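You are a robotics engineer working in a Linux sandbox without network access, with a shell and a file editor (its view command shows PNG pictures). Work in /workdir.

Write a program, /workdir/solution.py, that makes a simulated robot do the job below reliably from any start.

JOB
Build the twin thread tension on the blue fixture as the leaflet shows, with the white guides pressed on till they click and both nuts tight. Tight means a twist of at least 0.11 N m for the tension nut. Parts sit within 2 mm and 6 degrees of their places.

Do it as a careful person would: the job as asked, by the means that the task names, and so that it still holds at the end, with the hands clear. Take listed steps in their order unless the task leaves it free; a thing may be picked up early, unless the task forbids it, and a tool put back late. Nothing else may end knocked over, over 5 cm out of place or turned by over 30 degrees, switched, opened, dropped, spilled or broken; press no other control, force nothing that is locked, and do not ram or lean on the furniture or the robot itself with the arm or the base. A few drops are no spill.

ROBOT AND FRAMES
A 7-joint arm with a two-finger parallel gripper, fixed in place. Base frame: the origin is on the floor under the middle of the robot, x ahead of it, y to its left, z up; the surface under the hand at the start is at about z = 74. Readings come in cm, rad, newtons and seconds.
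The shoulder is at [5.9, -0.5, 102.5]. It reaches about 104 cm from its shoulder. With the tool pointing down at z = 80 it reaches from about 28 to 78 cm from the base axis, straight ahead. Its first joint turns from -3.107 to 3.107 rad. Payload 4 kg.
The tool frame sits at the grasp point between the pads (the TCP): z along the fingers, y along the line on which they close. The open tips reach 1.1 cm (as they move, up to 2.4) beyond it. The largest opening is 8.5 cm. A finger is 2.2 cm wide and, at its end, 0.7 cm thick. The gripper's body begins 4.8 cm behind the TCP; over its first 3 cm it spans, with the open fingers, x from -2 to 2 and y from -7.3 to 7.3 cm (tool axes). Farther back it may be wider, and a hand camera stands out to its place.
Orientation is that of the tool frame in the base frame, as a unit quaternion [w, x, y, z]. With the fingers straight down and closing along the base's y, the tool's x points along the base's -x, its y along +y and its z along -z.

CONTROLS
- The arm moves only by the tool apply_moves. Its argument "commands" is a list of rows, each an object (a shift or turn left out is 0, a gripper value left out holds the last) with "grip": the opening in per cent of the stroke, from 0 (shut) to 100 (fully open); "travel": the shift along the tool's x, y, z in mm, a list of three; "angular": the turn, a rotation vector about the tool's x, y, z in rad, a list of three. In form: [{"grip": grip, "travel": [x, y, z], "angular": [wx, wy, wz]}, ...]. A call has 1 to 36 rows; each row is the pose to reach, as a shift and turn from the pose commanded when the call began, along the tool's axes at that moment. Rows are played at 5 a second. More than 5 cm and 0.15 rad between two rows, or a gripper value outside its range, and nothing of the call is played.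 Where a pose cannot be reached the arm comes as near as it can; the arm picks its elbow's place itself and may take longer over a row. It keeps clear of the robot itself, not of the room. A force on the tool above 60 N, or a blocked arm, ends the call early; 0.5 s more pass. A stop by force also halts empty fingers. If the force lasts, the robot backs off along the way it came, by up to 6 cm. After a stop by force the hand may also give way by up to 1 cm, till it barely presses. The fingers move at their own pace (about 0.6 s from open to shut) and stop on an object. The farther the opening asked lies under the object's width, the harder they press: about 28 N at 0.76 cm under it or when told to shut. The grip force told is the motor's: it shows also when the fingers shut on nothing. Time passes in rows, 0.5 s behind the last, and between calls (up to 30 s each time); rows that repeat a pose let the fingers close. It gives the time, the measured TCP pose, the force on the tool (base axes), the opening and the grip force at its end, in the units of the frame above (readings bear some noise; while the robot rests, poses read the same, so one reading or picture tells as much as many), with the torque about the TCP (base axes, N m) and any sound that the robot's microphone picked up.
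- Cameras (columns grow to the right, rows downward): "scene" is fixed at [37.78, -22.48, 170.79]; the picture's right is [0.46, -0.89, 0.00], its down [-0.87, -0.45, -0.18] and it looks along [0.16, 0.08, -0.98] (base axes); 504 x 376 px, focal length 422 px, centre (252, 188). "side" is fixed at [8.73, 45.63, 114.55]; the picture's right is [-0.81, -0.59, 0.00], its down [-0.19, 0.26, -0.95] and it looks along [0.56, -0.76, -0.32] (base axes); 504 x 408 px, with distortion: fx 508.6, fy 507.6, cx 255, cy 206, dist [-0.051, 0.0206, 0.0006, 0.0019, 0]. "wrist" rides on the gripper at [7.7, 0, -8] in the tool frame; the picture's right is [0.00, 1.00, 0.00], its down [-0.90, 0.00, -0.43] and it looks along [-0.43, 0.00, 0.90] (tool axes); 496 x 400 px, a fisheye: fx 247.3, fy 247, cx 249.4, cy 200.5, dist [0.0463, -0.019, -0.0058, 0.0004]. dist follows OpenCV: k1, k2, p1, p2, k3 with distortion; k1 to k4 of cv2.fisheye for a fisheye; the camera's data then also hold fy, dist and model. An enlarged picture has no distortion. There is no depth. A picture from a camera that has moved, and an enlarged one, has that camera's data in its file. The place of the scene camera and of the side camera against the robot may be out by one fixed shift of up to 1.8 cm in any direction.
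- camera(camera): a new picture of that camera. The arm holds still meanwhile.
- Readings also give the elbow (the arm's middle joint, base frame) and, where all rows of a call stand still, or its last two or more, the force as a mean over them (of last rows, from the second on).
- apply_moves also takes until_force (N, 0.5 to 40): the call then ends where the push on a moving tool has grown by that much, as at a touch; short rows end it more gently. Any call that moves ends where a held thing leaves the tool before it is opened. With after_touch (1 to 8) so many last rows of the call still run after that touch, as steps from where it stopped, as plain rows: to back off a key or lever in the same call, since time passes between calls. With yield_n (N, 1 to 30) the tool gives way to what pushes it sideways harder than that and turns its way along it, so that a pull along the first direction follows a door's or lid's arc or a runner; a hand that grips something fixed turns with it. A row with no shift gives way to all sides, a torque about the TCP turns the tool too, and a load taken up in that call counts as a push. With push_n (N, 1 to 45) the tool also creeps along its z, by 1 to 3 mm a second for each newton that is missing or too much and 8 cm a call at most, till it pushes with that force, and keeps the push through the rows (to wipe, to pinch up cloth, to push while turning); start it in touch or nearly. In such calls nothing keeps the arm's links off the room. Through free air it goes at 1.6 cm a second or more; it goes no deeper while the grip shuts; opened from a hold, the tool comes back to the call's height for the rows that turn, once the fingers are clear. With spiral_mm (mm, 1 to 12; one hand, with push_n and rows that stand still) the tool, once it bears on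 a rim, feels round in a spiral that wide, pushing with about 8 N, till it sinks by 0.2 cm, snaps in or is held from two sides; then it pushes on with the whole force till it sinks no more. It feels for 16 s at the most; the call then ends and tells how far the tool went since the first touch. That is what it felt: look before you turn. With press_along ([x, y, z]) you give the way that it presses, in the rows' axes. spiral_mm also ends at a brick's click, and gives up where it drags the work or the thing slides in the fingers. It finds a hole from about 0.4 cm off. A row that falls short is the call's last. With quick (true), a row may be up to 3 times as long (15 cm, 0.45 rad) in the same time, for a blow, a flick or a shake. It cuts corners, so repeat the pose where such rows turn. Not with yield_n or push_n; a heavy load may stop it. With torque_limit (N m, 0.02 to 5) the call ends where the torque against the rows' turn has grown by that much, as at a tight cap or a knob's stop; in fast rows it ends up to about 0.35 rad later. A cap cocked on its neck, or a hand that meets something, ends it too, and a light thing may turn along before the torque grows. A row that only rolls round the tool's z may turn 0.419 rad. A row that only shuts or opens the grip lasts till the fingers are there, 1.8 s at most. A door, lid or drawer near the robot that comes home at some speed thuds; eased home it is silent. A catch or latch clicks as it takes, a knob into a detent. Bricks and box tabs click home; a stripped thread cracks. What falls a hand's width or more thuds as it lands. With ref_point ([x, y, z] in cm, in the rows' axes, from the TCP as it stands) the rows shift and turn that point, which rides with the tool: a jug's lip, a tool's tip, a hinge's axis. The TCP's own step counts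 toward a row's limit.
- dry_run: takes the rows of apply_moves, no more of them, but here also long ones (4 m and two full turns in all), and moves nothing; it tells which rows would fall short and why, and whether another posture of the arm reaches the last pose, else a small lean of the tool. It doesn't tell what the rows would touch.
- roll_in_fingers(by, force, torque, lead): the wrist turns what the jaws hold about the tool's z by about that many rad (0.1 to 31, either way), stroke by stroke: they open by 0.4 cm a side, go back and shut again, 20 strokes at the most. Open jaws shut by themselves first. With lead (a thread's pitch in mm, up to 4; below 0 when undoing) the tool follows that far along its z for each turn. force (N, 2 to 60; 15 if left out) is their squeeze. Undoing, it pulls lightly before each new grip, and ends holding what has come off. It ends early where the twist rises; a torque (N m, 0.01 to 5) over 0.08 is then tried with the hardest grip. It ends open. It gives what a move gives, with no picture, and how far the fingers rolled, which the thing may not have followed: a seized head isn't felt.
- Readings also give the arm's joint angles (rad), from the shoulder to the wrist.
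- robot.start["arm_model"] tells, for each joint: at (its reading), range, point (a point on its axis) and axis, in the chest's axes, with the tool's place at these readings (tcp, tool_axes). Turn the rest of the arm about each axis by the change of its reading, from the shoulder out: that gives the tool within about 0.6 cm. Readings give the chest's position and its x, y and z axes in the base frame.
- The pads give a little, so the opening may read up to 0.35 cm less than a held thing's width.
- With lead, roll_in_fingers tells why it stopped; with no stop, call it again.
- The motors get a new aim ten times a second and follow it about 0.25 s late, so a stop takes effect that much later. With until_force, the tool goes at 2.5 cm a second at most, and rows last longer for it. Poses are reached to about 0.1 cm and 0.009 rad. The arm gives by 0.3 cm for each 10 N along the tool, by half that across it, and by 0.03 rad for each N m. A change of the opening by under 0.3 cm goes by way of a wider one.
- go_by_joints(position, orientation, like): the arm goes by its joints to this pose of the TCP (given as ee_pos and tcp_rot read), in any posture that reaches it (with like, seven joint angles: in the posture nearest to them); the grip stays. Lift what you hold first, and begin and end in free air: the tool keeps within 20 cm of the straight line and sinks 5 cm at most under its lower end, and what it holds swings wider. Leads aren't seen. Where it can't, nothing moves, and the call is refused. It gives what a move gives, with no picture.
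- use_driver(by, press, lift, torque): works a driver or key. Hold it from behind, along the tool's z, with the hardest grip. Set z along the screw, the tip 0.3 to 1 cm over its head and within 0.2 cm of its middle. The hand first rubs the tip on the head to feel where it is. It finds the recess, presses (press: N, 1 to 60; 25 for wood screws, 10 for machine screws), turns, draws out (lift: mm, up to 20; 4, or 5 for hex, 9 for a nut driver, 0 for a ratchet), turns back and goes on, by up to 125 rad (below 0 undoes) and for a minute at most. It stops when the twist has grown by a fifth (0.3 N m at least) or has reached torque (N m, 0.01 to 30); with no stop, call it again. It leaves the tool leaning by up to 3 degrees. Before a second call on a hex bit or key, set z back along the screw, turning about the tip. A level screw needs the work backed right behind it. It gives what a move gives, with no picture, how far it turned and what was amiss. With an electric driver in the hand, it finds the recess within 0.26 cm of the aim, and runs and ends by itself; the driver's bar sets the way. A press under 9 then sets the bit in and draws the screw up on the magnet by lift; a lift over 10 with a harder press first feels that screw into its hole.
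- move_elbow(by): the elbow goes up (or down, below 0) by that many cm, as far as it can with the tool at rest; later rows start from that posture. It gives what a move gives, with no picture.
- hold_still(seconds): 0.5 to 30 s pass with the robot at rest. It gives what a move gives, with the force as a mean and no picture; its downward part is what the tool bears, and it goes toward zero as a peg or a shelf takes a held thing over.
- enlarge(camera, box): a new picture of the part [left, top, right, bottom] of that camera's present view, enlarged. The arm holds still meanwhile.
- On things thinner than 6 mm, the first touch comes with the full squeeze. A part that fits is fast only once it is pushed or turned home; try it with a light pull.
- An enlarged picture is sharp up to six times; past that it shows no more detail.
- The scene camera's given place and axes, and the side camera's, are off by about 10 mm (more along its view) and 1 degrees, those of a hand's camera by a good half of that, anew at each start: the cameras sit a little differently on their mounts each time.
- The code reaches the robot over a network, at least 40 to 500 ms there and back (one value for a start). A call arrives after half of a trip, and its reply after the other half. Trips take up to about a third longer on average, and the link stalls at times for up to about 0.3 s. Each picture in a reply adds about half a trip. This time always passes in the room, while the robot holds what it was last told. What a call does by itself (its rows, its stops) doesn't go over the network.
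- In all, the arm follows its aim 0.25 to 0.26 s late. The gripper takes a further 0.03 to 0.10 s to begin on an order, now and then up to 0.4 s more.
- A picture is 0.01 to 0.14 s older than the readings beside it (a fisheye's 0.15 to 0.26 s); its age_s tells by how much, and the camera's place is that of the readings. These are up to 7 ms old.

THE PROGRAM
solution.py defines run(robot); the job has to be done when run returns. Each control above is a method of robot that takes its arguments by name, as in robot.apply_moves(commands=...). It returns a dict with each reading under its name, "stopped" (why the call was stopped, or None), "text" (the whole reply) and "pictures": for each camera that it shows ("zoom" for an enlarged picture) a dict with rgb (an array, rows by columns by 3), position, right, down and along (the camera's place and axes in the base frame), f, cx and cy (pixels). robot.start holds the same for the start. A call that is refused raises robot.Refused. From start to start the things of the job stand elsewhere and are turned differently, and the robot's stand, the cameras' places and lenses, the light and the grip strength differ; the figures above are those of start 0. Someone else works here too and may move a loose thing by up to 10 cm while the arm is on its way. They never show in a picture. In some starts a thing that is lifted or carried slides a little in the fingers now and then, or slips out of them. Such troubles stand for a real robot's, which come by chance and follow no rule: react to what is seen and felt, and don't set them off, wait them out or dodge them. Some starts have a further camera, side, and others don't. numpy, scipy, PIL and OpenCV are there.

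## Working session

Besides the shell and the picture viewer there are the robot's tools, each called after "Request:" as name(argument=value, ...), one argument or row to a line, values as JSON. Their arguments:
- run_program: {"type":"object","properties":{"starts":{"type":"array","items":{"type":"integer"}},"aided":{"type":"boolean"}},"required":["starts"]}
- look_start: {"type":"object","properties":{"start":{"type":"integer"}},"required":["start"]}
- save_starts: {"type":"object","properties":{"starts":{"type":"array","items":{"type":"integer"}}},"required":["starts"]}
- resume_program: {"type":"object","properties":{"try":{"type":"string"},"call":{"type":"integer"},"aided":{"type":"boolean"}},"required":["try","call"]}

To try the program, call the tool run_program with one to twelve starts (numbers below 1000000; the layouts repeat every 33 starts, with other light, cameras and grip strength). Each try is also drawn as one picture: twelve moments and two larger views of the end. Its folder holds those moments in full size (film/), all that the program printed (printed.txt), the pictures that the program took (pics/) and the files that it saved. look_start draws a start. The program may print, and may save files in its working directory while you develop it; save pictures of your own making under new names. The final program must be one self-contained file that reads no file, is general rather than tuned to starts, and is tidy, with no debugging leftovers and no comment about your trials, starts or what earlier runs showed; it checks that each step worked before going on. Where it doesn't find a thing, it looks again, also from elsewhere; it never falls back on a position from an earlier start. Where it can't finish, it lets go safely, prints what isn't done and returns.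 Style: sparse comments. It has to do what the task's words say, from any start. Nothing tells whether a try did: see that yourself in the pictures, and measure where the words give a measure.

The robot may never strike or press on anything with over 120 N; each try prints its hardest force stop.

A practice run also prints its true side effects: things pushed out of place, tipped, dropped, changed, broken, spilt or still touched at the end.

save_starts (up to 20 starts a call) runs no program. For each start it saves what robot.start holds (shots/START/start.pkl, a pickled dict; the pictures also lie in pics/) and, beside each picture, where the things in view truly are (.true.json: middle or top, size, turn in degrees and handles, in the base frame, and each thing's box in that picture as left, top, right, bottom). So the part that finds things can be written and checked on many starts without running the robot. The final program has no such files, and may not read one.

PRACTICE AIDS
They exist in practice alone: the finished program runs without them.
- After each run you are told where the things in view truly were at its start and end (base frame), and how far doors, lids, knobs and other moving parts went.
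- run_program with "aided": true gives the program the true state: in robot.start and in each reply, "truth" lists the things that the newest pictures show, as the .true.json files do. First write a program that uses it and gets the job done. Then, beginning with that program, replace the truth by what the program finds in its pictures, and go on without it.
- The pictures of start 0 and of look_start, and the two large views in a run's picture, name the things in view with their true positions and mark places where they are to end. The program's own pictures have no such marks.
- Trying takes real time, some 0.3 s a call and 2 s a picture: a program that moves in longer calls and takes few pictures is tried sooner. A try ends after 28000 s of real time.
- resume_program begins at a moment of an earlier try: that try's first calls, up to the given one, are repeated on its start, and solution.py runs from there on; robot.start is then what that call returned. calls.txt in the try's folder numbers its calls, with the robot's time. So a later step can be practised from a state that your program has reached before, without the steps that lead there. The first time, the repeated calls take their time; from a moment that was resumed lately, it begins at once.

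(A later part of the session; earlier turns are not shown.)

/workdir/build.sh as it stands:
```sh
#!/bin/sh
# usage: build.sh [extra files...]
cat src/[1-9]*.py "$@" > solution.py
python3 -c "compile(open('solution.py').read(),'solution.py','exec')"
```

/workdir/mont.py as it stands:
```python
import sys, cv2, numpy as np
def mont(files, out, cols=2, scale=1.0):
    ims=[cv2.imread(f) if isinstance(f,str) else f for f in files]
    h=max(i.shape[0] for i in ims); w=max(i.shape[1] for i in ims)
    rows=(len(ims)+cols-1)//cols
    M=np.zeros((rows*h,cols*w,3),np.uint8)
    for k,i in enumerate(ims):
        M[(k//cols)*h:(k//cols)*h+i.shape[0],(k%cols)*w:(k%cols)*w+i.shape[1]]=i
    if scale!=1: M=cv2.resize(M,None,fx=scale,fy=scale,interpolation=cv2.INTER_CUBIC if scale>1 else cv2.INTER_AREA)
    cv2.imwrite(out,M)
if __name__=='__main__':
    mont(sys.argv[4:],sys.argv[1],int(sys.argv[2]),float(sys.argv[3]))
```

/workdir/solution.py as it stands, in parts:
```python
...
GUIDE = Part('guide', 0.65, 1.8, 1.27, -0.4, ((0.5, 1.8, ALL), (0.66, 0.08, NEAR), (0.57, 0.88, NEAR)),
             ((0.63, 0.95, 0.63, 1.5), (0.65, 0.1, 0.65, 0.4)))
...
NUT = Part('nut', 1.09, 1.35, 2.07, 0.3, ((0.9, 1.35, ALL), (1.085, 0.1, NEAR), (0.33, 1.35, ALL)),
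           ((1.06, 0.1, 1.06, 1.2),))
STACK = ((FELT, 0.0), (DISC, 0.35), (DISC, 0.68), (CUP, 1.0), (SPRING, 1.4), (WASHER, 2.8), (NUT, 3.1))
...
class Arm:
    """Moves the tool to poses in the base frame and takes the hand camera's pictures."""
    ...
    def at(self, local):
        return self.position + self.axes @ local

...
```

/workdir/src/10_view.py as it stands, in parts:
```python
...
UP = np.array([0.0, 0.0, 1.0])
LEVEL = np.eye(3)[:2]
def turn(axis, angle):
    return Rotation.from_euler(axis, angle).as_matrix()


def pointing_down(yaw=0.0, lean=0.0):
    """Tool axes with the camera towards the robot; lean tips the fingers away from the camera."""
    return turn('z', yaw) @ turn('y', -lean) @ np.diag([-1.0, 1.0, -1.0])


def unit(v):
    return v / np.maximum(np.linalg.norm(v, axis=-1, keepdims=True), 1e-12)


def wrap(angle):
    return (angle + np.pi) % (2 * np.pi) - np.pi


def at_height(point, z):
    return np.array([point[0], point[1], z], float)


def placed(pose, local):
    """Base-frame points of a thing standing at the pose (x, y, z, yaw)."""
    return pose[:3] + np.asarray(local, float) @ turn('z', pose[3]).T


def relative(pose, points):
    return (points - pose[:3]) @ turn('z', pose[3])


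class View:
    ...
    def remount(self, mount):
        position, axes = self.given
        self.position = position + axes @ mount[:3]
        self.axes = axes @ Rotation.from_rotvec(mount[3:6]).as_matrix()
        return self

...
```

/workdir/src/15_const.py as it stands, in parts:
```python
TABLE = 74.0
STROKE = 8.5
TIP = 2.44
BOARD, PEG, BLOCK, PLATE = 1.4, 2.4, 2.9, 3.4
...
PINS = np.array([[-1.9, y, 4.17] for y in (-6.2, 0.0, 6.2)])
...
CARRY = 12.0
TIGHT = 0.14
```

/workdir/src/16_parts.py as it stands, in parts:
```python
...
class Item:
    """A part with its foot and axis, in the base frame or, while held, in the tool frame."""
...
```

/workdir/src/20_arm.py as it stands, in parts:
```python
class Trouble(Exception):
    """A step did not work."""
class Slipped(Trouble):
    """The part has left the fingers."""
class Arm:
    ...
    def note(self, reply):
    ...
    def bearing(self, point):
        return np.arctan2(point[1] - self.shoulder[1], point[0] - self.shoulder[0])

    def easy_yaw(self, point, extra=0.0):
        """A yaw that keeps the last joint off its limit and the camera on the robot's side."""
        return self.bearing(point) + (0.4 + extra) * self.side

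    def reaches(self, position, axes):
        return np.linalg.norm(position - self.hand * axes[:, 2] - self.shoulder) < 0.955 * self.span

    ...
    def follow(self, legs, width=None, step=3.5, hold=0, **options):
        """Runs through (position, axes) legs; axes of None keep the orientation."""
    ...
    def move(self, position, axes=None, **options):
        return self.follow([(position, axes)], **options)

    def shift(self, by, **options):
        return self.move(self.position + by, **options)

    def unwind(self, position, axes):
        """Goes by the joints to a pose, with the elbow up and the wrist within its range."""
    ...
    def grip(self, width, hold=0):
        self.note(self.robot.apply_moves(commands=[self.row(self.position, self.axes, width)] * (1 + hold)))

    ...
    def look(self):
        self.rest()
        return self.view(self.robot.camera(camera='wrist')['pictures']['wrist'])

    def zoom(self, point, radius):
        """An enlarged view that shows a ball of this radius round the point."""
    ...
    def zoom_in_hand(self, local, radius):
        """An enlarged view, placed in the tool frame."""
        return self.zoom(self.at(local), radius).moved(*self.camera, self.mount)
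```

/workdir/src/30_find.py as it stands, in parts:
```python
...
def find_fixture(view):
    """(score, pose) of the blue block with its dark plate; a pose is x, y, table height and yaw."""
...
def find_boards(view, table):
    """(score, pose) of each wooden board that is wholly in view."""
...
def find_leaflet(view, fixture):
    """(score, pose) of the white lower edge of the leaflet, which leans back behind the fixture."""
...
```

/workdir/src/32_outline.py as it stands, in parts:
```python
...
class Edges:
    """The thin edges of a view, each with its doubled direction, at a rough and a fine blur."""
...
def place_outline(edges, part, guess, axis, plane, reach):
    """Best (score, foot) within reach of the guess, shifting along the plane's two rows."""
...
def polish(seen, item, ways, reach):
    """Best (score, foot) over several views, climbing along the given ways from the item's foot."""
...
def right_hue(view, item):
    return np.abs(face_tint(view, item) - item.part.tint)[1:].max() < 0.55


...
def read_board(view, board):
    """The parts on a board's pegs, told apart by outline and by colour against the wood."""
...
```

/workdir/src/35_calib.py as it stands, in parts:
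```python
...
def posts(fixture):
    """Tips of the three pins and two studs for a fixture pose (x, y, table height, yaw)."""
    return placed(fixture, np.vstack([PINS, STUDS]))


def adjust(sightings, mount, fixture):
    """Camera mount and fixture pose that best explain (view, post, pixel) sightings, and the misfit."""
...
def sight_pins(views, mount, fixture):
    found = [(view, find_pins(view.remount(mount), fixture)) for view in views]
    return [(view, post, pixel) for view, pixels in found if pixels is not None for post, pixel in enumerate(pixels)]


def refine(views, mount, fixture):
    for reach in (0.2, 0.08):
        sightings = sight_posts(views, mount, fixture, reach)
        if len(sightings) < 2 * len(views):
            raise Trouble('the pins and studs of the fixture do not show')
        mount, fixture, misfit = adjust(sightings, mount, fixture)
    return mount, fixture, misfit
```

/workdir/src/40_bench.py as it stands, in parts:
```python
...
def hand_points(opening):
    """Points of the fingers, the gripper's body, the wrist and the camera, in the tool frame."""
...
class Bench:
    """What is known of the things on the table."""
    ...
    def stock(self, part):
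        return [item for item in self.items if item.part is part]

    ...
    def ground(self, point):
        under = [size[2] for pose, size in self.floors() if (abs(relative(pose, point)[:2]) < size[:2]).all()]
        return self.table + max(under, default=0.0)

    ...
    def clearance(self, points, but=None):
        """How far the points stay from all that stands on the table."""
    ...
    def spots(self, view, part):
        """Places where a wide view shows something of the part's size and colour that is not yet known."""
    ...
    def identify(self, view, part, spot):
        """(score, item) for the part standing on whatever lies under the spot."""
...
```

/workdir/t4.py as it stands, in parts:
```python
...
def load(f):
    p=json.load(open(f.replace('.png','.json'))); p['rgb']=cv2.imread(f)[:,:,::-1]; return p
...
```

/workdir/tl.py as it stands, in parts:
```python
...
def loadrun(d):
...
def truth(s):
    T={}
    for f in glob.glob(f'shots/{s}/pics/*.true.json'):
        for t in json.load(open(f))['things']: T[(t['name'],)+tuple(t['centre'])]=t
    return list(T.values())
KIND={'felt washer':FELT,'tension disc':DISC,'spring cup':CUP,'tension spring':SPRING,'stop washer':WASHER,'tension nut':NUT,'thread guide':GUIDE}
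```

```bash
cd /workdir; cat > src/50_scout.py <<'EOF'


STATIONS = ((2, 24), (2, -24), (2, 0), (-14, 14), (-14, -14), (4, 44), (4, -44), (-16, 38), (-16, -38))


class Scout:
    """Carries the hand camera about and keeps the bench's record."""

    def __init__(self, arm):
        self.arm, self.bench = arm, None

    def travel(self, position, axes, width=None):
        """Goes up, across and round the leaflet to a pose above the things."""
        arm, bench = self.arm, self.bench
        start = at_height(arm.position, max(arm.position[2], bench.table + CARRY))
        legs = [(start, None)]
        if bench.leaflet is not None and np.linalg.norm((position - start)[:2]) > 10:
            for point, facing in ((start, None), (position, axes)):
                beyond = relative(bench.leaflet, point)[0] + 3
                if beyond > 0:
                    legs.append((point - beyond * turn('z', bench.leaflet[3])[:, 0], facing))
        arm.follow(legs + [(position, axes)], width=width)

    def station(self, aim):
        """A pose from which the camera overlooks the table round the aim."""
        arm = self.arm
        yaw = arm.easy_yaw(aim, -0.1)
        axes = pointing_down(yaw, 0.2)
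        position = at_height(aim - 11 * turn('z', yaw)[:, 0], TABLE + 34) - axes @ arm.camera[0]
        while not arm.reaches(position, axes):
            position -= turn('z', arm.bearing(position))[:, 0]
        return position, axes

    def locate_fixture(self):
        arm = self.arm
        score, fixture = find_fixture(arm.first_view)
        aims = [fixture[:3]] * bool(score > 0.4) + [arm.shoulder + 52 * turn('z', b)[:, 0] for b in (0, -0.5, 0.5, -1, 1)]
        for aim in aims:
            arm.unwind(*self.station(aim))
            view = arm.look()
            score, fixture = find_fixture(view)
            if score > 0.7 and np.linalg.norm((fixture[:3] - aim)[:2]) < 25:
                return view, fixture
        raise Trouble('the blue fixture is not in sight')

    def calibrate(self, fixture):
        """Finds the hand camera's true mount and the fixture's exact pose from its pins and studs."""
        arm, views = self.arm, []
        middle = placed(fixture, [0, 0, 5.5])
        for extra, lean in ((1.0, 0.0), (0.5, 0.45), (0.0, -0.3), (-0.2, 0.0)):
            axes = pointing_down(arm.easy_yaw(middle, extra), lean)
            arm.move(middle - axes @ [1.0, 0, 9.5], axes, width=STROKE, hold=1)
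            views.append(arm.zoom(middle, 9.0))
        sightings = sight_pins(views, arm.mount, fixture)
        if len(sightings) < 9:
            raise Trouble('the pins of the fixture do not show')
        arm.mount, fixture, _ = refine(views, *adjust(sightings, arm.mount, fixture)[:2])
        for post in posts(fixture)[[0, 3, 1, 4, 2]]:
            arm.move(at_height(post, fixture[2] + CARRY), pointing_down(arm.easy_yaw(post)), width=5.0, hold=1)
            views.append(arm.zoom(post, 4.5))
        arm.mount, fixture, misfit = refine(views, arm.mount, fixture)
        if misfit > 0.03:
            raise Trouble('the views of the fixture do not agree')
        return fixture

    def survey(self):
        for attempt in range(3):
            view, fixture = self.locate_fixture()
            try:
                self.bench = Bench(self.calibrate(fixture))
                break
            except Trouble:
                self.arm.mount = np.zeros(6)
                self.arm.shift(12 * UP)
                if attempt == 2:
                    raise
        score, leaflet = find_leaflet(view.remount(self.arm.mount), self.bench.fixture)
        if score > 0.6:
            self.bench.leaflet = leaflet
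        for aim in placed(self.bench.fixture, np.pad(STATIONS, ((0, 0), (0, 1)))):
            self.scan(aim, GUIDE, len(PINS))
            if len(self.bench.boards) >= 2:
                break

    def scan(self, aim, part, count):
        """Notes new boards with their parts near the aim, and loose parts of a kind until so many are known."""
        arm, bench = self.arm, self.bench
        self.travel(*self.station(aim), width=STROKE)
        view = arm.look()
        for _, board in find_boards(view, bench.table):
            if np.linalg.norm((board[:3] - aim)[:2]) < 20 and all(np.linalg.norm((board - old)[:2]) > 10 for old in bench.boards):
                items = read_board(arm.zoom(placed(board, [0, 0, PEG]), 11.5), board)
                bench.boards.append(board)
                bench.pegs += [item.foot for item in items]
                bench.items += items
        for spot in bench.spots(view, part)[:count + 2]:
            if len(bench.stock(part)) >= count:
                break
            score, item = bench.identify(arm.zoom(spot, 3.0), part, spot)
            if score > 0.4 and all(np.linalg.norm(item.middle - old.middle) > 1.1 for old in bench.items + bench.fitted):
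                bench.items.append(item)

    def find(self, part, near):
        """A part of this kind that is still to be fitted; looks round, starting near a point, if none is known."""
        bench = self.bench
        aims = sorted(placed(bench.fixture, np.pad(STATIONS, ((0, 0), (0, 1)))), key=lambda aim: np.linalg.norm(aim - near))
        for aim in [near] + aims:
            if bench.stock(part):
                break
            self.scan(aim, part, 1)
        if not bench.stock(part):
            raise Trouble(f'no {part.name} is in sight')
        return min(bench.stock(part), key=lambda item: np.linalg.norm((item.foot - near)[:2]))

    def measure(self, item, hover, axes, width):
        """Pins the item down from close by; False if it is not there."""
        arm, bench, stands = self.arm, self.bench, [hover]
        if not item.pegged:
            for aside in ([2, 7, 0], [2, -7, 0], [8, 0, 0], [5, 0, -4]):
                stand = hover + turn('z', np.arctan2(-axes[0, 1], axes[1, 1])) @ (np.array(aside) * [-1, 1, -1])
                if arm.reaches(stand, axes) and bench.clearance(stand + hand_points(width) @ axes.T) > 0.5:
                    stands.insert(0, stand)
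                    break
        seen = []
        for stand in stands:
            self.travel(stand, axes, width=width if item.pegged else 5.0)
            seen.append(Edges(arm.zoom(item.middle, 2.8), item.middle))
        score, foot = place_outline(seen[-1], item.part, item.foot, item.axis, LEVEL, 0.6 if item.pegged else 1.5)
        found = Item(item.part, foot, item.axis)
        if len(seen) > 1:
            score, found.foot = polish(seen, found, [unit(found.middle - seen[-1].view.position), *LEVEL], (1.8, 0.06, 0.06))
        if score < 0.38 or not right_hue(seen[-1].view, found):
            return False
        item.foot = found.foot
        return True
EOF
cat > src/60_job.py <<'EOF'


class Grasp(NamedTuple):
    axes: np.ndarray
    foot: np.ndarray  # where the part's foot is to lie in the tool frame
    opening: float


GRASP_CHOICES = sorted((0.3 * abs(extra) + 0.5 * (extra < -0.2) + 1.5 * lean + 0.8 * abs(aside) + 1.5 * (1 - play), extra, lean, aside, play)
                       for extra in np.arange(-3, 16) * 0.15 for lean in (0.0, 0.12, 0.24, 0.36, 0.48, 0.6)
                       for aside in (0.0, -0.45, 0.45) for play in (1.0, 0.55))
NUDGES = np.array([(0, 0), (0, 0), (1, 0), (-1, 0), (0, 1), (0, -1), (2, 0), (-2, 0), (1, 1), (-1, -1), (1, -1), (-1, 1)]) * 0.09


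def overhang(axes, foot):
    """How far the lowest corner of the fingertips hangs below a point of the tool."""
    return max(axes[2] @ (foot - [x, 0, TIP]) for x in (-1.1, 1.1))


class Job:
    def __init__(self, robot):
        self.arm = Arm(robot)
        self.scout = Scout(self.arm)
        self.held = None

    @property
    def bench(self):
        return self.scout.bench

    def hover(self, foot, grasp):
        return at_height(foot - grasp.axes @ grasp.foot, self.bench.table + CARRY)

    def plan_grasp(self, item):
        """The plainest grasp that is within reach and keeps the hand off all neighbours."""
        arm, bench, part, best = self.arm, self.bench, item.part, (np.inf, None)
        room = max(item.foot[2] - bench.ground(item.foot), 0.0) - 0.17
        for cost, extra, lean, aside, play in GRASP_CHOICES:
            if cost >= best[0]:
                break
            axes = pointing_down(arm.easy_yaw(item.foot, extra), lean)
            foot = np.array([aside - axes[2, 0] * part.height / 2, 0, TIP - part.overlap])
            foot[2] += max(overhang(axes, foot) - room, 0) / np.cos(lean)
            grasp = Grasp(axes, foot, part.girth + play)
            if arm.reaches(self.hover(item.foot, grasp), axes):
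                gap = bench.clearance(item.foot + (hand_points(grasp.opening) - foot) @ axes.T, but=item)
                best = min(best, (cost + 6 * max(0.45 - gap, 0) + 20 * max(0.1 - gap, 0), grasp), key=lambda pair: pair[0])
        if best[1] is None:
            raise Trouble(f'the {part.name} is out of reach')
        return best[1]

    def pick(self, item):
        """Takes the item up; False if it was not where it had been seen or would not be gripped."""
        arm, part = self.arm, item.part
        grasp = self.plan_grasp(item)
        if not self.scout.measure(item, self.hover(item.foot, grasp), grasp.axes, grasp.opening):
            self.bench.items.remove(item)
            return False
        if not item.pegged:
            grasp = self.plan_grasp(item)
            self.scout.travel(self.hover(item.foot, grasp), grasp.axes, width=grasp.opening)
        for rise in (part.height + part.overlap + 0.8, 0.0):
            arm.move(item.foot + rise * UP - grasp.axes @ grasp.foot, grasp.axes, step=0.5 if rise else 0.3, until_force=5)
            if arm.stopped:
                break
            arm.steer(grasp.foot, item.foot + rise * UP, 0.1)
        foot = arm.axes.T @ (item.foot - arm.position) * [1, 0, 1]
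        if np.linalg.norm(foot - grasp.foot) < 0.4:
            arm.grip(0.0, hold=1)
        if abs(arm.width - part.girth) > 0.2:
            arm.grip(grasp.opening)
            self.rise()
            return False
        self.bench.items.remove(item)
        self.held = Item(part, foot, arm.axes.T @ item.axis)
        arm.shift(1.4 * UP, step=0.35)
        self.check_hold()
        return True

    def rise(self):
        arm = self.arm
        arm.move(at_height(arm.position, max(arm.position[2], self.bench.table + CARRY)), step=1.5)

    def check_hold(self):
        if self.arm.width < self.held.part.girth - 0.3 or 'left' in self.arm.stopped:
            name, self.held = self.held.part.name, None
            raise Slipped(f'the {name} slipped out of the fingers')

    def upright(self, post):
        """Tool axes in which the held part stands upright at the post."""
        return pointing_down(self.arm.easy_yaw(post), np.arctan2(-self.held.axis[0], -self.held.axis[2]))

    def measure_held(self):
        """Finds the part between the fingers, also if it has slid or turned."""
        held = self.held
        edges = Edges(self.arm.zoom_in_hand(held.middle, 2.3), held.middle)
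        score, foot = place_outline(edges, held.part, held.foot, held.axis, LEVEL, 0.12)
        best = (score + 0.06, foot, held.axis)
        for tilt in np.arange(-4, 5) * 0.08:
            axis = turn('y', tilt) @ held.axis
            score, foot = place_outline(edges, held.part, held.foot * [1, 0, 1], axis, np.eye(3)[[0, 2]], 1.2)
            best = max(best, (score - 0.15 * abs(tilt), foot, axis), key=lambda fit: fit[0])
        self.check_hold()
        _, held.foot, held.axis = best
        held.foot[1] = np.clip(held.foot[1], -0.04, 0.04)
        return best[0]

    def thread(self, post, depth):
        """Lowers the held part's hole over the post's tip."""
        arm, held = self.arm, self.held
        axes = self.upright(post)
        self.scout.travel(at_height(post - axes @ held.foot, self.bench.table + CARRY), axes)
        for nudge in NUDGES:
            self.check_hold()
            self.measure_held()
            axes = self.upright(post)
            aim = post + unit(axes[:, :2].T * [1, 1, 0]).T @ nudge
            arm.move(aim + 0.5 * UP - axes @ held.foot, axes, step=0.4, hold=1, until_force=3)
            arm.steer(held.foot, aim + 0.28 * UP, 0.045)
            self.check_hold()
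            arm.shift(aim - depth * UP - arm.at(held.foot), step=0.08, until_force=3)
            self.check_hold()
            if arm.at(held.foot)[2] < post[2] - 0.25:
                return
            arm.shift(0.9 * UP, step=0.5)
        raise Trouble(f'the {held.part.name} does not go over its post')

    def let_go(self):
        self.arm.grip(self.held.part.girth + 0.8)
        self.held = None

    def press_guide(self, pin, seat):
        arm = self.arm
        arm.heard = ''
        self.thread(pin, 0.45)
        for force in (8, 14):
            if 'snap' not in arm.heard:
                arm.shift(seat - 0.35 * UP - arm.at(self.held.foot), step=0.08, until_force=force)
        self.let_go()
        self.rise()
        if 'snap' not in arm.heard:
            raise Trouble('the guide has not clicked')

    def slide_on(self, stud, seat):
        arm = self.arm
        self.thread(stud, 0.6)
        lowest = seat + (max(overhang(arm.axes, self.held.foot), 0) + 0.2) * UP
        if lowest[2] < arm.at(self.held.foot)[2]:
            arm.shift(lowest - arm.at(self.held.foot), step=0.25, until_force=6)
        self.let_go()
        self.rise()

    def screw_on(self, stud, seat):
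        arm = self.arm
        self.thread(stud, 0.6)
        foot = at_height(stud, arm.at(self.held.foot)[2])
        local = np.array([0, 0, TIP - NUT.overlap])
        if np.linalg.norm((self.held.foot - local)[:2]) > 0.12 or abs(self.held.axis[0]) > 0.03:
            self.let_go()
            axes = pointing_down(arm.easy_yaw(stud))
            arm.move(foot - axes @ local, axes, step=0.3, hold=1)
            arm.steer(local, foot, 0.05)
        self.held = None
        for _ in range(8):
            reply = arm.note(arm.robot.roll_in_fingers(by=31, torque=TIGHT, lead=1.0))
            if 'rose to the torque' in reply['text']:
                break
        else:
            raise Trouble('the nut does not come tight')
        arm.shift(12 * UP, step=1.5)
        arm.unwind(arm.position, pointing_down(arm.easy_yaw(stud)))

    def seated(self, part, seat):
        """The part as it is seen sitting on its post, or None."""
        arm = self.arm
        self.scout.travel(at_height(seat, self.bench.table + CARRY), pointing_down(arm.easy_yaw(seat)), width=4.0)
        edges = Edges(arm.zoom(seat + part.height / 2 * UP, 2.6), seat)
        item = Item(part, seat, UP)
        score, item.foot = polish([edges], item, [UP, LEVEL[1]], (0.16, 0.06))
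        return item if score > 0.35 and right_hue(edges.view, item) else None

    def fit(self, part, post, rise):
        bench = self.bench
        seat = at_height(post, bench.table + PLATE + rise)
        near = post
        for _ in range(6):
            item = self.scout.find(part, near)
            near = item.foot
            if not self.pick(item):
                continue
            try:
                {GUIDE: self.press_guide, NUT: self.screw_on}.get(part, self.slide_on)(post, seat)
            except Slipped:
                near = self.arm.position
                self.rise()
                continue
            item = self.seated(part, seat)
            if not item:
                raise Trouble(f'the {part.name} does not sit in its place')
            bench.fitted.append(item)
            return
        raise Trouble(f'no {part.name} could be brought to its place')

    def build(self):
        self.scout.survey()
        pins, studs = self.bench.posts[:3], self.bench.posts[3:]
        for pin in pins:
            self.fit(GUIDE, pin, 0.0)
        for part, rise in STACK:
            for stud in studs:
                self.fit(part, stud, rise)


def run(robot):
    job = Job(robot)
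    try:
        job.build()
        print('The twin thread tension is built.')
    except Trouble as trouble:
        print(f'Not done: {trouble}.')
    job.arm.shift(10 * UP)
EOF
cat > dbg.py <<'EOF'


import pickle, traceback, sys
np.set_printoptions(precision=2, suppress=True, linewidth=170)
LOG = []
NOTES = open('notes.txt', 'w')
STD = ('time_s', 'ee_pos', 'tcp_rot', 'ft_force', 'mean force', 'torque', 'grip_width', 'finger_force', 'joint angles', 'elbow',
       "joints allow a turn about the tool's z of", 'chest position', 'chest axes')
class Logged:
    t, n = 0, 0
    def __init__(self, robot):
        self._r, self.start, self.Refused = robot, robot.start, robot.Refused
        LOG.append(('start', {}, self._strip(robot.start)))
    def _strip(self, r):
        d = {a: b for a, b in r.items() if a != 'pictures'}
        d['pictures'] = {c: {a: b for a, b in p.items() if a != 'rgb'} for c, p in r.get('pictures', {}).items()}
        return d
    def __getattr__(self, name):
        f = getattr(self._r, name)
        def g(**k):
            r = f(**k)
            Logged.n += 1
            Logged.t = r.get('time_s', Logged.t)
            LOG.append((name, k, self._strip(r)))
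            if 'ee_pos' in r:
                extra = [l[:170] for l in r['text'].split('\n') if l.split(':')[0] not in STD]
                if extra:
                    say('   ', name, np.array(r['ee_pos']), 'F', r['ft_force'], 'w', r['grip_width'], *extra)
            return r
        return g
def say(*a):
    print(f'{Logged.n:4d} {Logged.t:6.1f}', *a, file=NOTES, flush=True)
def mark(*a):
    LOG.append(('mark', a, {}))
def brief(x):
    if isinstance(x, Item): return f'<{x.part.name} {x.foot} {x.axis if abs(x.axis[2]) < .9995 else ""}>'
    if isinstance(x, Part): return x.name
    if isinstance(x, (View, Edges)): return '.'
    if isinstance(x, Grasp): return f'grasp(yaw {np.arctan2(-x.axes[0,1], x.axes[1,1]):.2f} lean {np.arcsin(-x.axes[2,0]):.2f} {x.foot} {x.opening:.2f})'
    if isinstance(x, (tuple, list)): return '(' + ' '.join(map(brief, x)) + ')'
    if isinstance(x, (float, np.floating)): return f'{x:.2f}'
    if isinstance(x, np.ndarray) and x.ndim > 1: return '#'
    return str(x)
def trace(cls, name, after=lambda self: ''):
    if not hasattr(cls, name): return
    f = getattr(cls, name)
    def g(self, *a, **k):
        arg = ' '.join(map(brief, a))
        mark(name, *[(x.part.name, x.foot.copy(), x.axis.copy()) if isinstance(x, Item) else x.name if isinstance(x, Part) else x for x in a if not isinstance(x, (View, Edges, Grasp))])
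        try:
            r = f(self, *a, **k)
        except Exception as e:
            say(name, arg, '!!', repr(e))
            raise
        say(name, arg, '->', brief(r), after(self))
        return r
    setattr(cls, name, g)
def scores(name):
    f = globals()[name]
    def g(*a):
        r = f(*a)
        if sys._getframe(1).f_code.co_name in ('measure', 'seated'): say('     ', name, brief(r))
        return r
    globals()[name] = g
scores('polish'); scores('place_outline')
trace(Scout, 'calibrate', lambda s: (mark('mount', s.arm.mount), s.arm.mount.round(3))[1])
trace(Scout, 'scan', lambda s: ' '.join(i.part.name[0] for i in s.bench.items))
trace(Bench, 'identify')
trace(Scout, 'measure')
trace(Job, 'plan_grasp')
trace(Job, 'pick', lambda s: brief(s.held) + f' w {s.arm.width}')
trace(Job, 'measure_held', lambda s: (mark('held', s.held.part.name, s.held.foot.copy(), s.held.axis.copy(), s.arm.camera), brief(s.held))[1])
trace(Job, 'thread', lambda s: f'{s.arm.at(s.held.foot)} F {s.arm.force}')
trace(Job, 'seated')
for n in globals().get('TRACED', ()): trace(*n)
_steer = Arm.steer
def steer(self, local, target, tol):
    n, e0 = Logged.n, self.at(local) - target
    _steer(self, local, target, tol)
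    say('      steer', Logged.n - n, 'mm', e0 * 10, (self.at(local) - target) * 10)
Arm.steer = steer
_run = run
def run(robot):
    try:
        _run(Logged(robot))
    except Exception:
        say(traceback.format_exc()); raise
    finally:
        pickle.dump(LOG, open('log.pkl', 'wb'))
EOF
./build.sh dbg.py; cat > t17.py <<'EOF'
exec(open('tl.py').read()); exec(open('src/60_job.py').read())
res=pickle.load(open('tmp/cal010.pkl','rb')); lay=pickle.load(open('tmp/lay010.pkl','rb'))
class R: pass
for s in range(12):
    L=loadrun(f'runs/010_start{s}'); m,fx=res[s]
    r=R(); r.start=pickle.load(open(f'shots/{s}/start.pkl','rb')); j=Job(r)
    b=j.scout.bench=Bench(fx); b.leaflet,b.boards=lay[s]
    b.items=[Item(KIND[t['name']],np.r_[t['centre'][:2],t['foot_top_z'][0]],UP,'guide' not in t['name']) for t in truth(s)]
    b.pegs=[i.foot for i in b.items if i.pegged]; out=''
    t=time.time()
    for i in b.items:
        g=j.plan_grasp(i); gap=b.clearance(i.foot+(hand_points(g.opening)-g.foot)@g.axes.T,but=i)
        ex=wrap(np.arctan2(-g.axes[0,1],g.axes[1,1])-j.arm.bearing(i.foot))*j.arm.side; lean=np.arcsin(-g.axes[2,0])
        if i.part is GUIDE or lean>.01 or abs(ex-.4)>.01: out+=f' {i.part.name[:5]}[d{ex:.2f} l{lean:.2f} x{g.foot[0]:.2f} o{g.opening-i.part.girth:.2f} gap{gap:.2f}]'
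    print(s,out,round(time.time()-t,1))
EOF
python3 t17.py
```

```text
0  guide[d0.40 l-0.00 x0.00 o1.00 gap2.54] guide[d0.40 l-0.00 x0.00 o1.00 gap2.54] guide[d0.40 l-0.00 x0.00 o1.00 gap1.33] nut[d0.40 l0.12 x0.08 o1.00 gap1.04] 0.2
1  sprin[d0.40 l0.12 x0.08 o1.00 gap0.85] guide[d0.40 l-0.00 x0.00 o1.00 gap1.25] guide[d0.40 l-0.00 x0.00 o1.00 gap1.25] guide[d0.40 l-0.00 x0.00 o1.00 gap2.20] nut[d0.40 l0.24 x0.16 o1.00 gap1.04] 0.2
2  guide[d0.25 l0.36 x0.32 o1.00 gap0.79] guide[d0.40 l-0.00 x0.00 o1.00 gap1.61] guide[d0.40 l0.24 x0.21 o1.00 gap2.12] nut[d0.40 l0.12 x0.08 o1.00 gap1.04] 0.2
3  guide[d0.40 l-0.00 x0.00 o1.00 gap3.14] guide[d0.40 l-0.00 x0.00 o1.00 gap1.31] guide[d0.40 l-0.00 x0.00 o1.00 gap2.54] 0.2
4  guide[d0.40 l-0.00 x0.00 o1.00 gap5.84] guide[d1.45 l0.48 x0.42 o1.00 gap0.44] guide[d0.25 l0.24 x0.66 o1.00 gap-0.01] 3.0
5  sprin[d0.40 l0.12 x0.08 o1.00 gap0.85] guide[d1.45 l-0.00 x0.00 o1.00 gap0.64] guide[d0.40 l-0.00 x0.00 o1.00 gap1.03] guide[d0.40 l-0.00 x0.00 o1.00 gap1.94] nut[d0.40 l0.12 x0.08 o1.00 gap1.04] 0.3
6  sprin[d0.40 l0.24 x0.17 o1.00 gap0.66] sprin[d0.40 l0.12 x0.08 o1.00 gap0.85] stop [d0.40 l0.12 x0.02 o1.00 gap0.76] guide[d2.50 l-0.00 x0.00 o1.00 gap0.70] guide[d2.65 l-0.00 x-0.45 o0.55 gap0.10] guide[d0.40 l0.12 x0.11 o1.00 gap3.01] nut[d0.40 l0.24 x0.16 o1.00 gap1.04] 4.0
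7  sprin[d0.40 l0.12 x0.08 o1.00 gap0.85] guide[d0.40 l-0.00 x0.00 o1.00 gap2.18] guide[d1.30 l-0.00 x-0.45 o1.00 gap0.47] guide[d0.40 l0.12 x0.11 o1.00 gap2.58] nut[d0.40 l0.12 x0.08 o1.00 gap1.04] 0.6
8  guide[d0.25 l-0.00 x0.00 o1.00 gap0.87] guide[d0.40 l-0.00 x0.00 o1.00 gap1.31] guide[d0.40 l-0.00 x0.00 o1.00 gap2.79] 0.2
9  guide[d0.40 l0.24 x0.21 o1.00 gap2.06] guide[d0.40 l-0.00 x0.00 o1.00 gap1.31] guide[d0.40 l-0.00 x0.00 o1.00 gap1.78] 0.2
10  guide[d1.30 l-0.00 x0.00 o1.00 gap0.45] guide[d0.40 l-0.00 x0.00 o1.00 gap1.35] guide[d0.25 l0.12 x0.11 o1.00 gap0.57] 0.3
11  sprin[d0.40 l0.12 x0.08 o1.00 gap0.85] guide[d0.10 l-0.00 x-0.45 o1.00 gap0.48] guide[d0.40 l-0.00 x0.00 o1.00 gap1.07] guide[d0.40 l-0.00 x0.00 o1.00 gap1.26] nut[d0.40 l0.24 x0.16 o1.00 gap1.04] 1.1
```

```bash
cd /workdir && ls && cat build.sh && wc -l src/*.py dbg.py && cat src/10_view.py src/15_const.py src/16_parts.py
```

```text
build.sh
dbg.py
exp.py
lib0.py
mont.py
pics
runs
shots
solution.py
src
start0
t1.py
t10.py
t11.py
t12.py
t13.py
t14.py
t15.py
t16.py
t17.py
t2.py
t3.py
t4.py
t5.py
t6.py
t7.py
t8.py
t9.py
tl.py
tmp
#!/bin/sh
# usage: build.sh [extra files...]
cat src/[1-9]*.py "$@" > solution.py
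python3 -c "compile(open('solution.py').read(),'solution.py','exec')"
  120 src/10_view.py
   13 src/15_const.py
   45 src/16_parts.py
  128 src/20_arm.py
   90 src/30_find.py
  114 src/32_outline.py
   86 src/35_calib.py
  109 src/40_bench.py
  135 src/50_scout.py
  220 src/60_job.py
   89 dbg.py
 1149 total
"""Builds the twin thread tension. Lengths are in cm, angles in rad."""
import copy
import itertools
import time
from dataclasses import dataclass
from typing import NamedTuple

import cv2
import numpy as np
from scipy.optimize import least_squares
from scipy.spatial.transform import Rotation

UP = np.array([0.0, 0.0, 1.0])
LEVEL = np.eye(3)[:2]


def turn(axis, angle):
    return Rotation.from_euler(axis, angle).as_matrix()


def pointing_down(yaw=0.0, lean=0.0):
    """Tool axes with the camera towards the robot; lean tips the fingers away from the camera."""
    return turn('z', yaw) @ turn('y', -lean) @ np.diag([-1.0, 1.0, -1.0])


def unit(v):
    return v / np.maximum(np.linalg.norm(v, axis=-1, keepdims=True), 1e-12)


def wrap(angle):
    return (angle + np.pi) % (2 * np.pi) - np.pi


def at_height(point, z):
    return np.array([point[0], point[1], z], float)


def placed(pose, local):
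    """Base-frame points of a thing standing at the pose (x, y, z, yaw)."""
    return pose[:3] + np.asarray(local, float) @ turn('z', pose[3]).T


def relative(pose, points):
    return (points - pose[:3]) @ turn('z', pose[3])


class View:
    """A picture with its camera; mount is the hand camera's correction (shift, turn)."""

    def __init__(self, picture, mount=None):
        self.rgb = np.ascontiguousarray(picture['rgb'][..., :3]).astype(np.float32)
        axes = np.array([picture['right'], picture['down'], picture['along']], float).T
        self.given = np.array(picture['position'], float), Rotation.from_matrix(axes).as_matrix()
        self.focal = np.array([picture['f'], picture.get('fy', picture['f'])], float)
        self.centre = np.array([picture['cx'], picture['cy']], float) - 0.5
        self.fisheye = picture['dist'] if picture.get('model') == 'fisheye' else None
        self.remount(np.zeros(6) if mount is None else mount)

    def remount(self, mount):
        position, axes = self.given
        self.position = position + axes @ mount[:3]
        self.axes = axes @ Rotation.from_rotvec(mount[3:6]).as_matrix()
        return self

    def moved(self, position, axes, mount):
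        other = copy.copy(self)
        other.given = position, axes
        return other.remount(mount)

    def project(self, points):
        c = (np.asarray(points, float) - self.position) @ self.axes
        if self.fisheye is None:
            return c[..., :2] / np.maximum(c[..., 2:], 1e-3) * self.focal + self.centre
        off = np.maximum(np.linalg.norm(c[..., :2], axis=-1, keepdims=True), 1e-9)
        angle = np.minimum(np.arctan2(off, c[..., 2:]), 1.5)
        bent = angle * np.polyval(np.r_[self.fisheye[::-1], 1.0], angle ** 2)
        return c[..., :2] / off * bent * self.focal + self.centre

    def inside(self, uv, margin=1.0):
        h, w = self.rgb.shape[:2]
        ok = (uv[..., 0] > margin) & (uv[..., 0] < w - 1 - margin)
        ok &= (uv[..., 1] > margin) & (uv[..., 1] < h - 1 - margin)
        if self.fisheye is not None:
            ok &= np.linalg.norm(uv - self.centre, axis=-1) < 1.02 * self.focal[0]
        return ok

    def colours(self, points):
        uv = self.project(points)
        return sample(self.rgb, uv), self.inside(uv)


def sample(image, uv):
    flat = uv.reshape(-1, 2).astype(np.float32)
    count = len(flat)
    flat = np.pad(flat, ((0, -count % 512), (0, 0))).reshape(-1, 512, 2)
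    got = cv2.remap(image, flat, None, cv2.INTER_LINEAR, borderMode=cv2.BORDER_REPLICATE)
    return got.reshape(-1, *image.shape[2:])[:count].reshape(uv.shape[:-1] + image.shape[2:])


class Plan:
    """A level grid of points: rows run along x, columns along y."""

    def __init__(self, centre, half, step, yaw=0.0):
        self.centre, self.step, self.axes = np.array(centre, float), step, turn('z', yaw)
        self.half = np.round(np.broadcast_to(half, 2) / step).astype(int)
        self.shape = tuple(2 * self.half + 1)
        self.points = self.point(np.moveaxis(np.indices(self.shape), 0, -1))

    def point(self, cell):
        return self.centre + (np.asarray(cell) - self.half) * self.step @ self.axes[:, :2].T

    def cell(self, point):
        return (np.asarray(point) - self.centre) @ self.axes[:, :2] / self.step + self.half


def summits(score, plan, apart, least):
    """The (value, point) of a map's local maxima, best first."""
    size = 2 * int(apart / plan.step) + 1
    cells = np.argwhere((score >= cv2.dilate(score, np.ones((size, size), np.uint8))) & (score > least))
    return sorted(((score[tuple(cell)], plan.point(cell)) for cell in cells), key=lambda top: -top[0])


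TABLE = 74.0
STROKE = 8.5
TIP = 2.44
BOARD, PEG, BLOCK, PLATE = 1.4, 2.4, 2.9, 3.4
BOARD_HALF, PEG_PITCH = 8.4, 5.6
LEAFLET_HALF, LEAFLET_HEIGHT, LEAFLET_LEAN = 21.5, 30.0, 0.42
PINS = np.array([[-1.9, y, 4.17] for y in (-6.2, 0.0, 6.2)])
STUDS = np.array([[0.9, y, 7.54] for y in (-3.1, 3.1)])
PIN_END, STUD_END = 0.125, 0.2
CARRY = 12.0
TIGHT = 0.14


class Part(NamedTuple):
    """A round part. Its outline is rings (radius, height, side seen) and flanks (radius, height, radius, height)."""
    name: str
    radius: float
    height: float
    girth: float  # opening that the grip reads on it
    overlap: float  # how far the fingertips reach below its foot
    tint: tuple  # log brightness, blueness and redness against the table
    face: tuple  # radii between which its top shows that tint
    rings: tuple
    flanks: tuple = ()


ALL, NEAR, FAR = (0.0, np.pi), (0.0, 1.35), (np.pi, 1.35)
GUIDE = Part('guide', 0.65, 1.8, 1.27, -0.4, (0.35, -0.05, 0.0), (0.1, 0.4),
             ((0.5, 1.8, ALL), (0.66, 0.08, NEAR), (0.57, 0.88, NEAR)), ((0.63, 0.95, 0.63, 1.5), (0.65, 0.1, 0.65, 0.4)))
FELT = Part('felt washer', 1.03, 0.35, 2.04, 0.55, (-0.7, -1.25, 1.35), (0.5, 0.85),
            ((1.0, 0.35, ALL), (1.02, 0.02, NEAR), (0.335, 0.35, ALL)))
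DISC = Part('tension disc', 1.4, 0.33, 2.69, 0.55, (-0.05, 0.0, 0.0), (0.5, 0.9),
            ((1.4, 0.15, ALL), (0.335, 0.23, ALL)))
CUP = Part('spring cup', 0.97, 0.5, 1.9, 0.5, (-1.4, 0.08, -0.02), (0.5, 0.8),
           ((0.965, 0.5, FAR), (0.955, 0.03, NEAR), (0.34, 0.41, ALL)))
SPRING = Part('spring', 0.88, 1.4, 1.69, 0.5, (-0.35, -0.08, 0.03), (0.35, 0.58),
              ((0.62, 1.35, FAR), (0.82, 0.1, NEAR), (0.485, 1.27, ALL)), ((0.86, 0.15, 0.64, 1.3),))
WASHER = Part('stop washer', 0.84, 0.3, 1.62, 0.55, (-0.47, -1.22, 0.24), (0.48, 0.7),
              ((0.835, 0.3, ALL), (0.83, 0.0, NEAR), (0.335, 0.3, ALL)))
NUT = Part('nut', 1.09, 1.35, 2.07, 0.3, (0.34, -0.3, 0.04), (0.48, 0.78),
           ((0.9, 1.35, ALL), (1.085, 0.1, NEAR), (0.33, 1.35, ALL)), ((1.06, 0.1, 1.06, 1.2),))
WOOD = np.array([-0.15, -0.6, 0.22])
STACK = ((FELT, 0.0), (DISC, 0.35), (DISC, 0.68), (CUP, 1.0), (SPRING, 1.4), (WASHER, 2.8), (NUT, 3.1))


@dataclass(eq=False)
class Item:
    """A part with its foot and axis, in the base frame or, while held, in the tool frame."""
    part: Part
    foot: np.ndarray
    axis: np.ndarray
    pegged: bool = False

    @property
    def middle(self):
        return self.foot + self.axis * self.part.height / 2
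```

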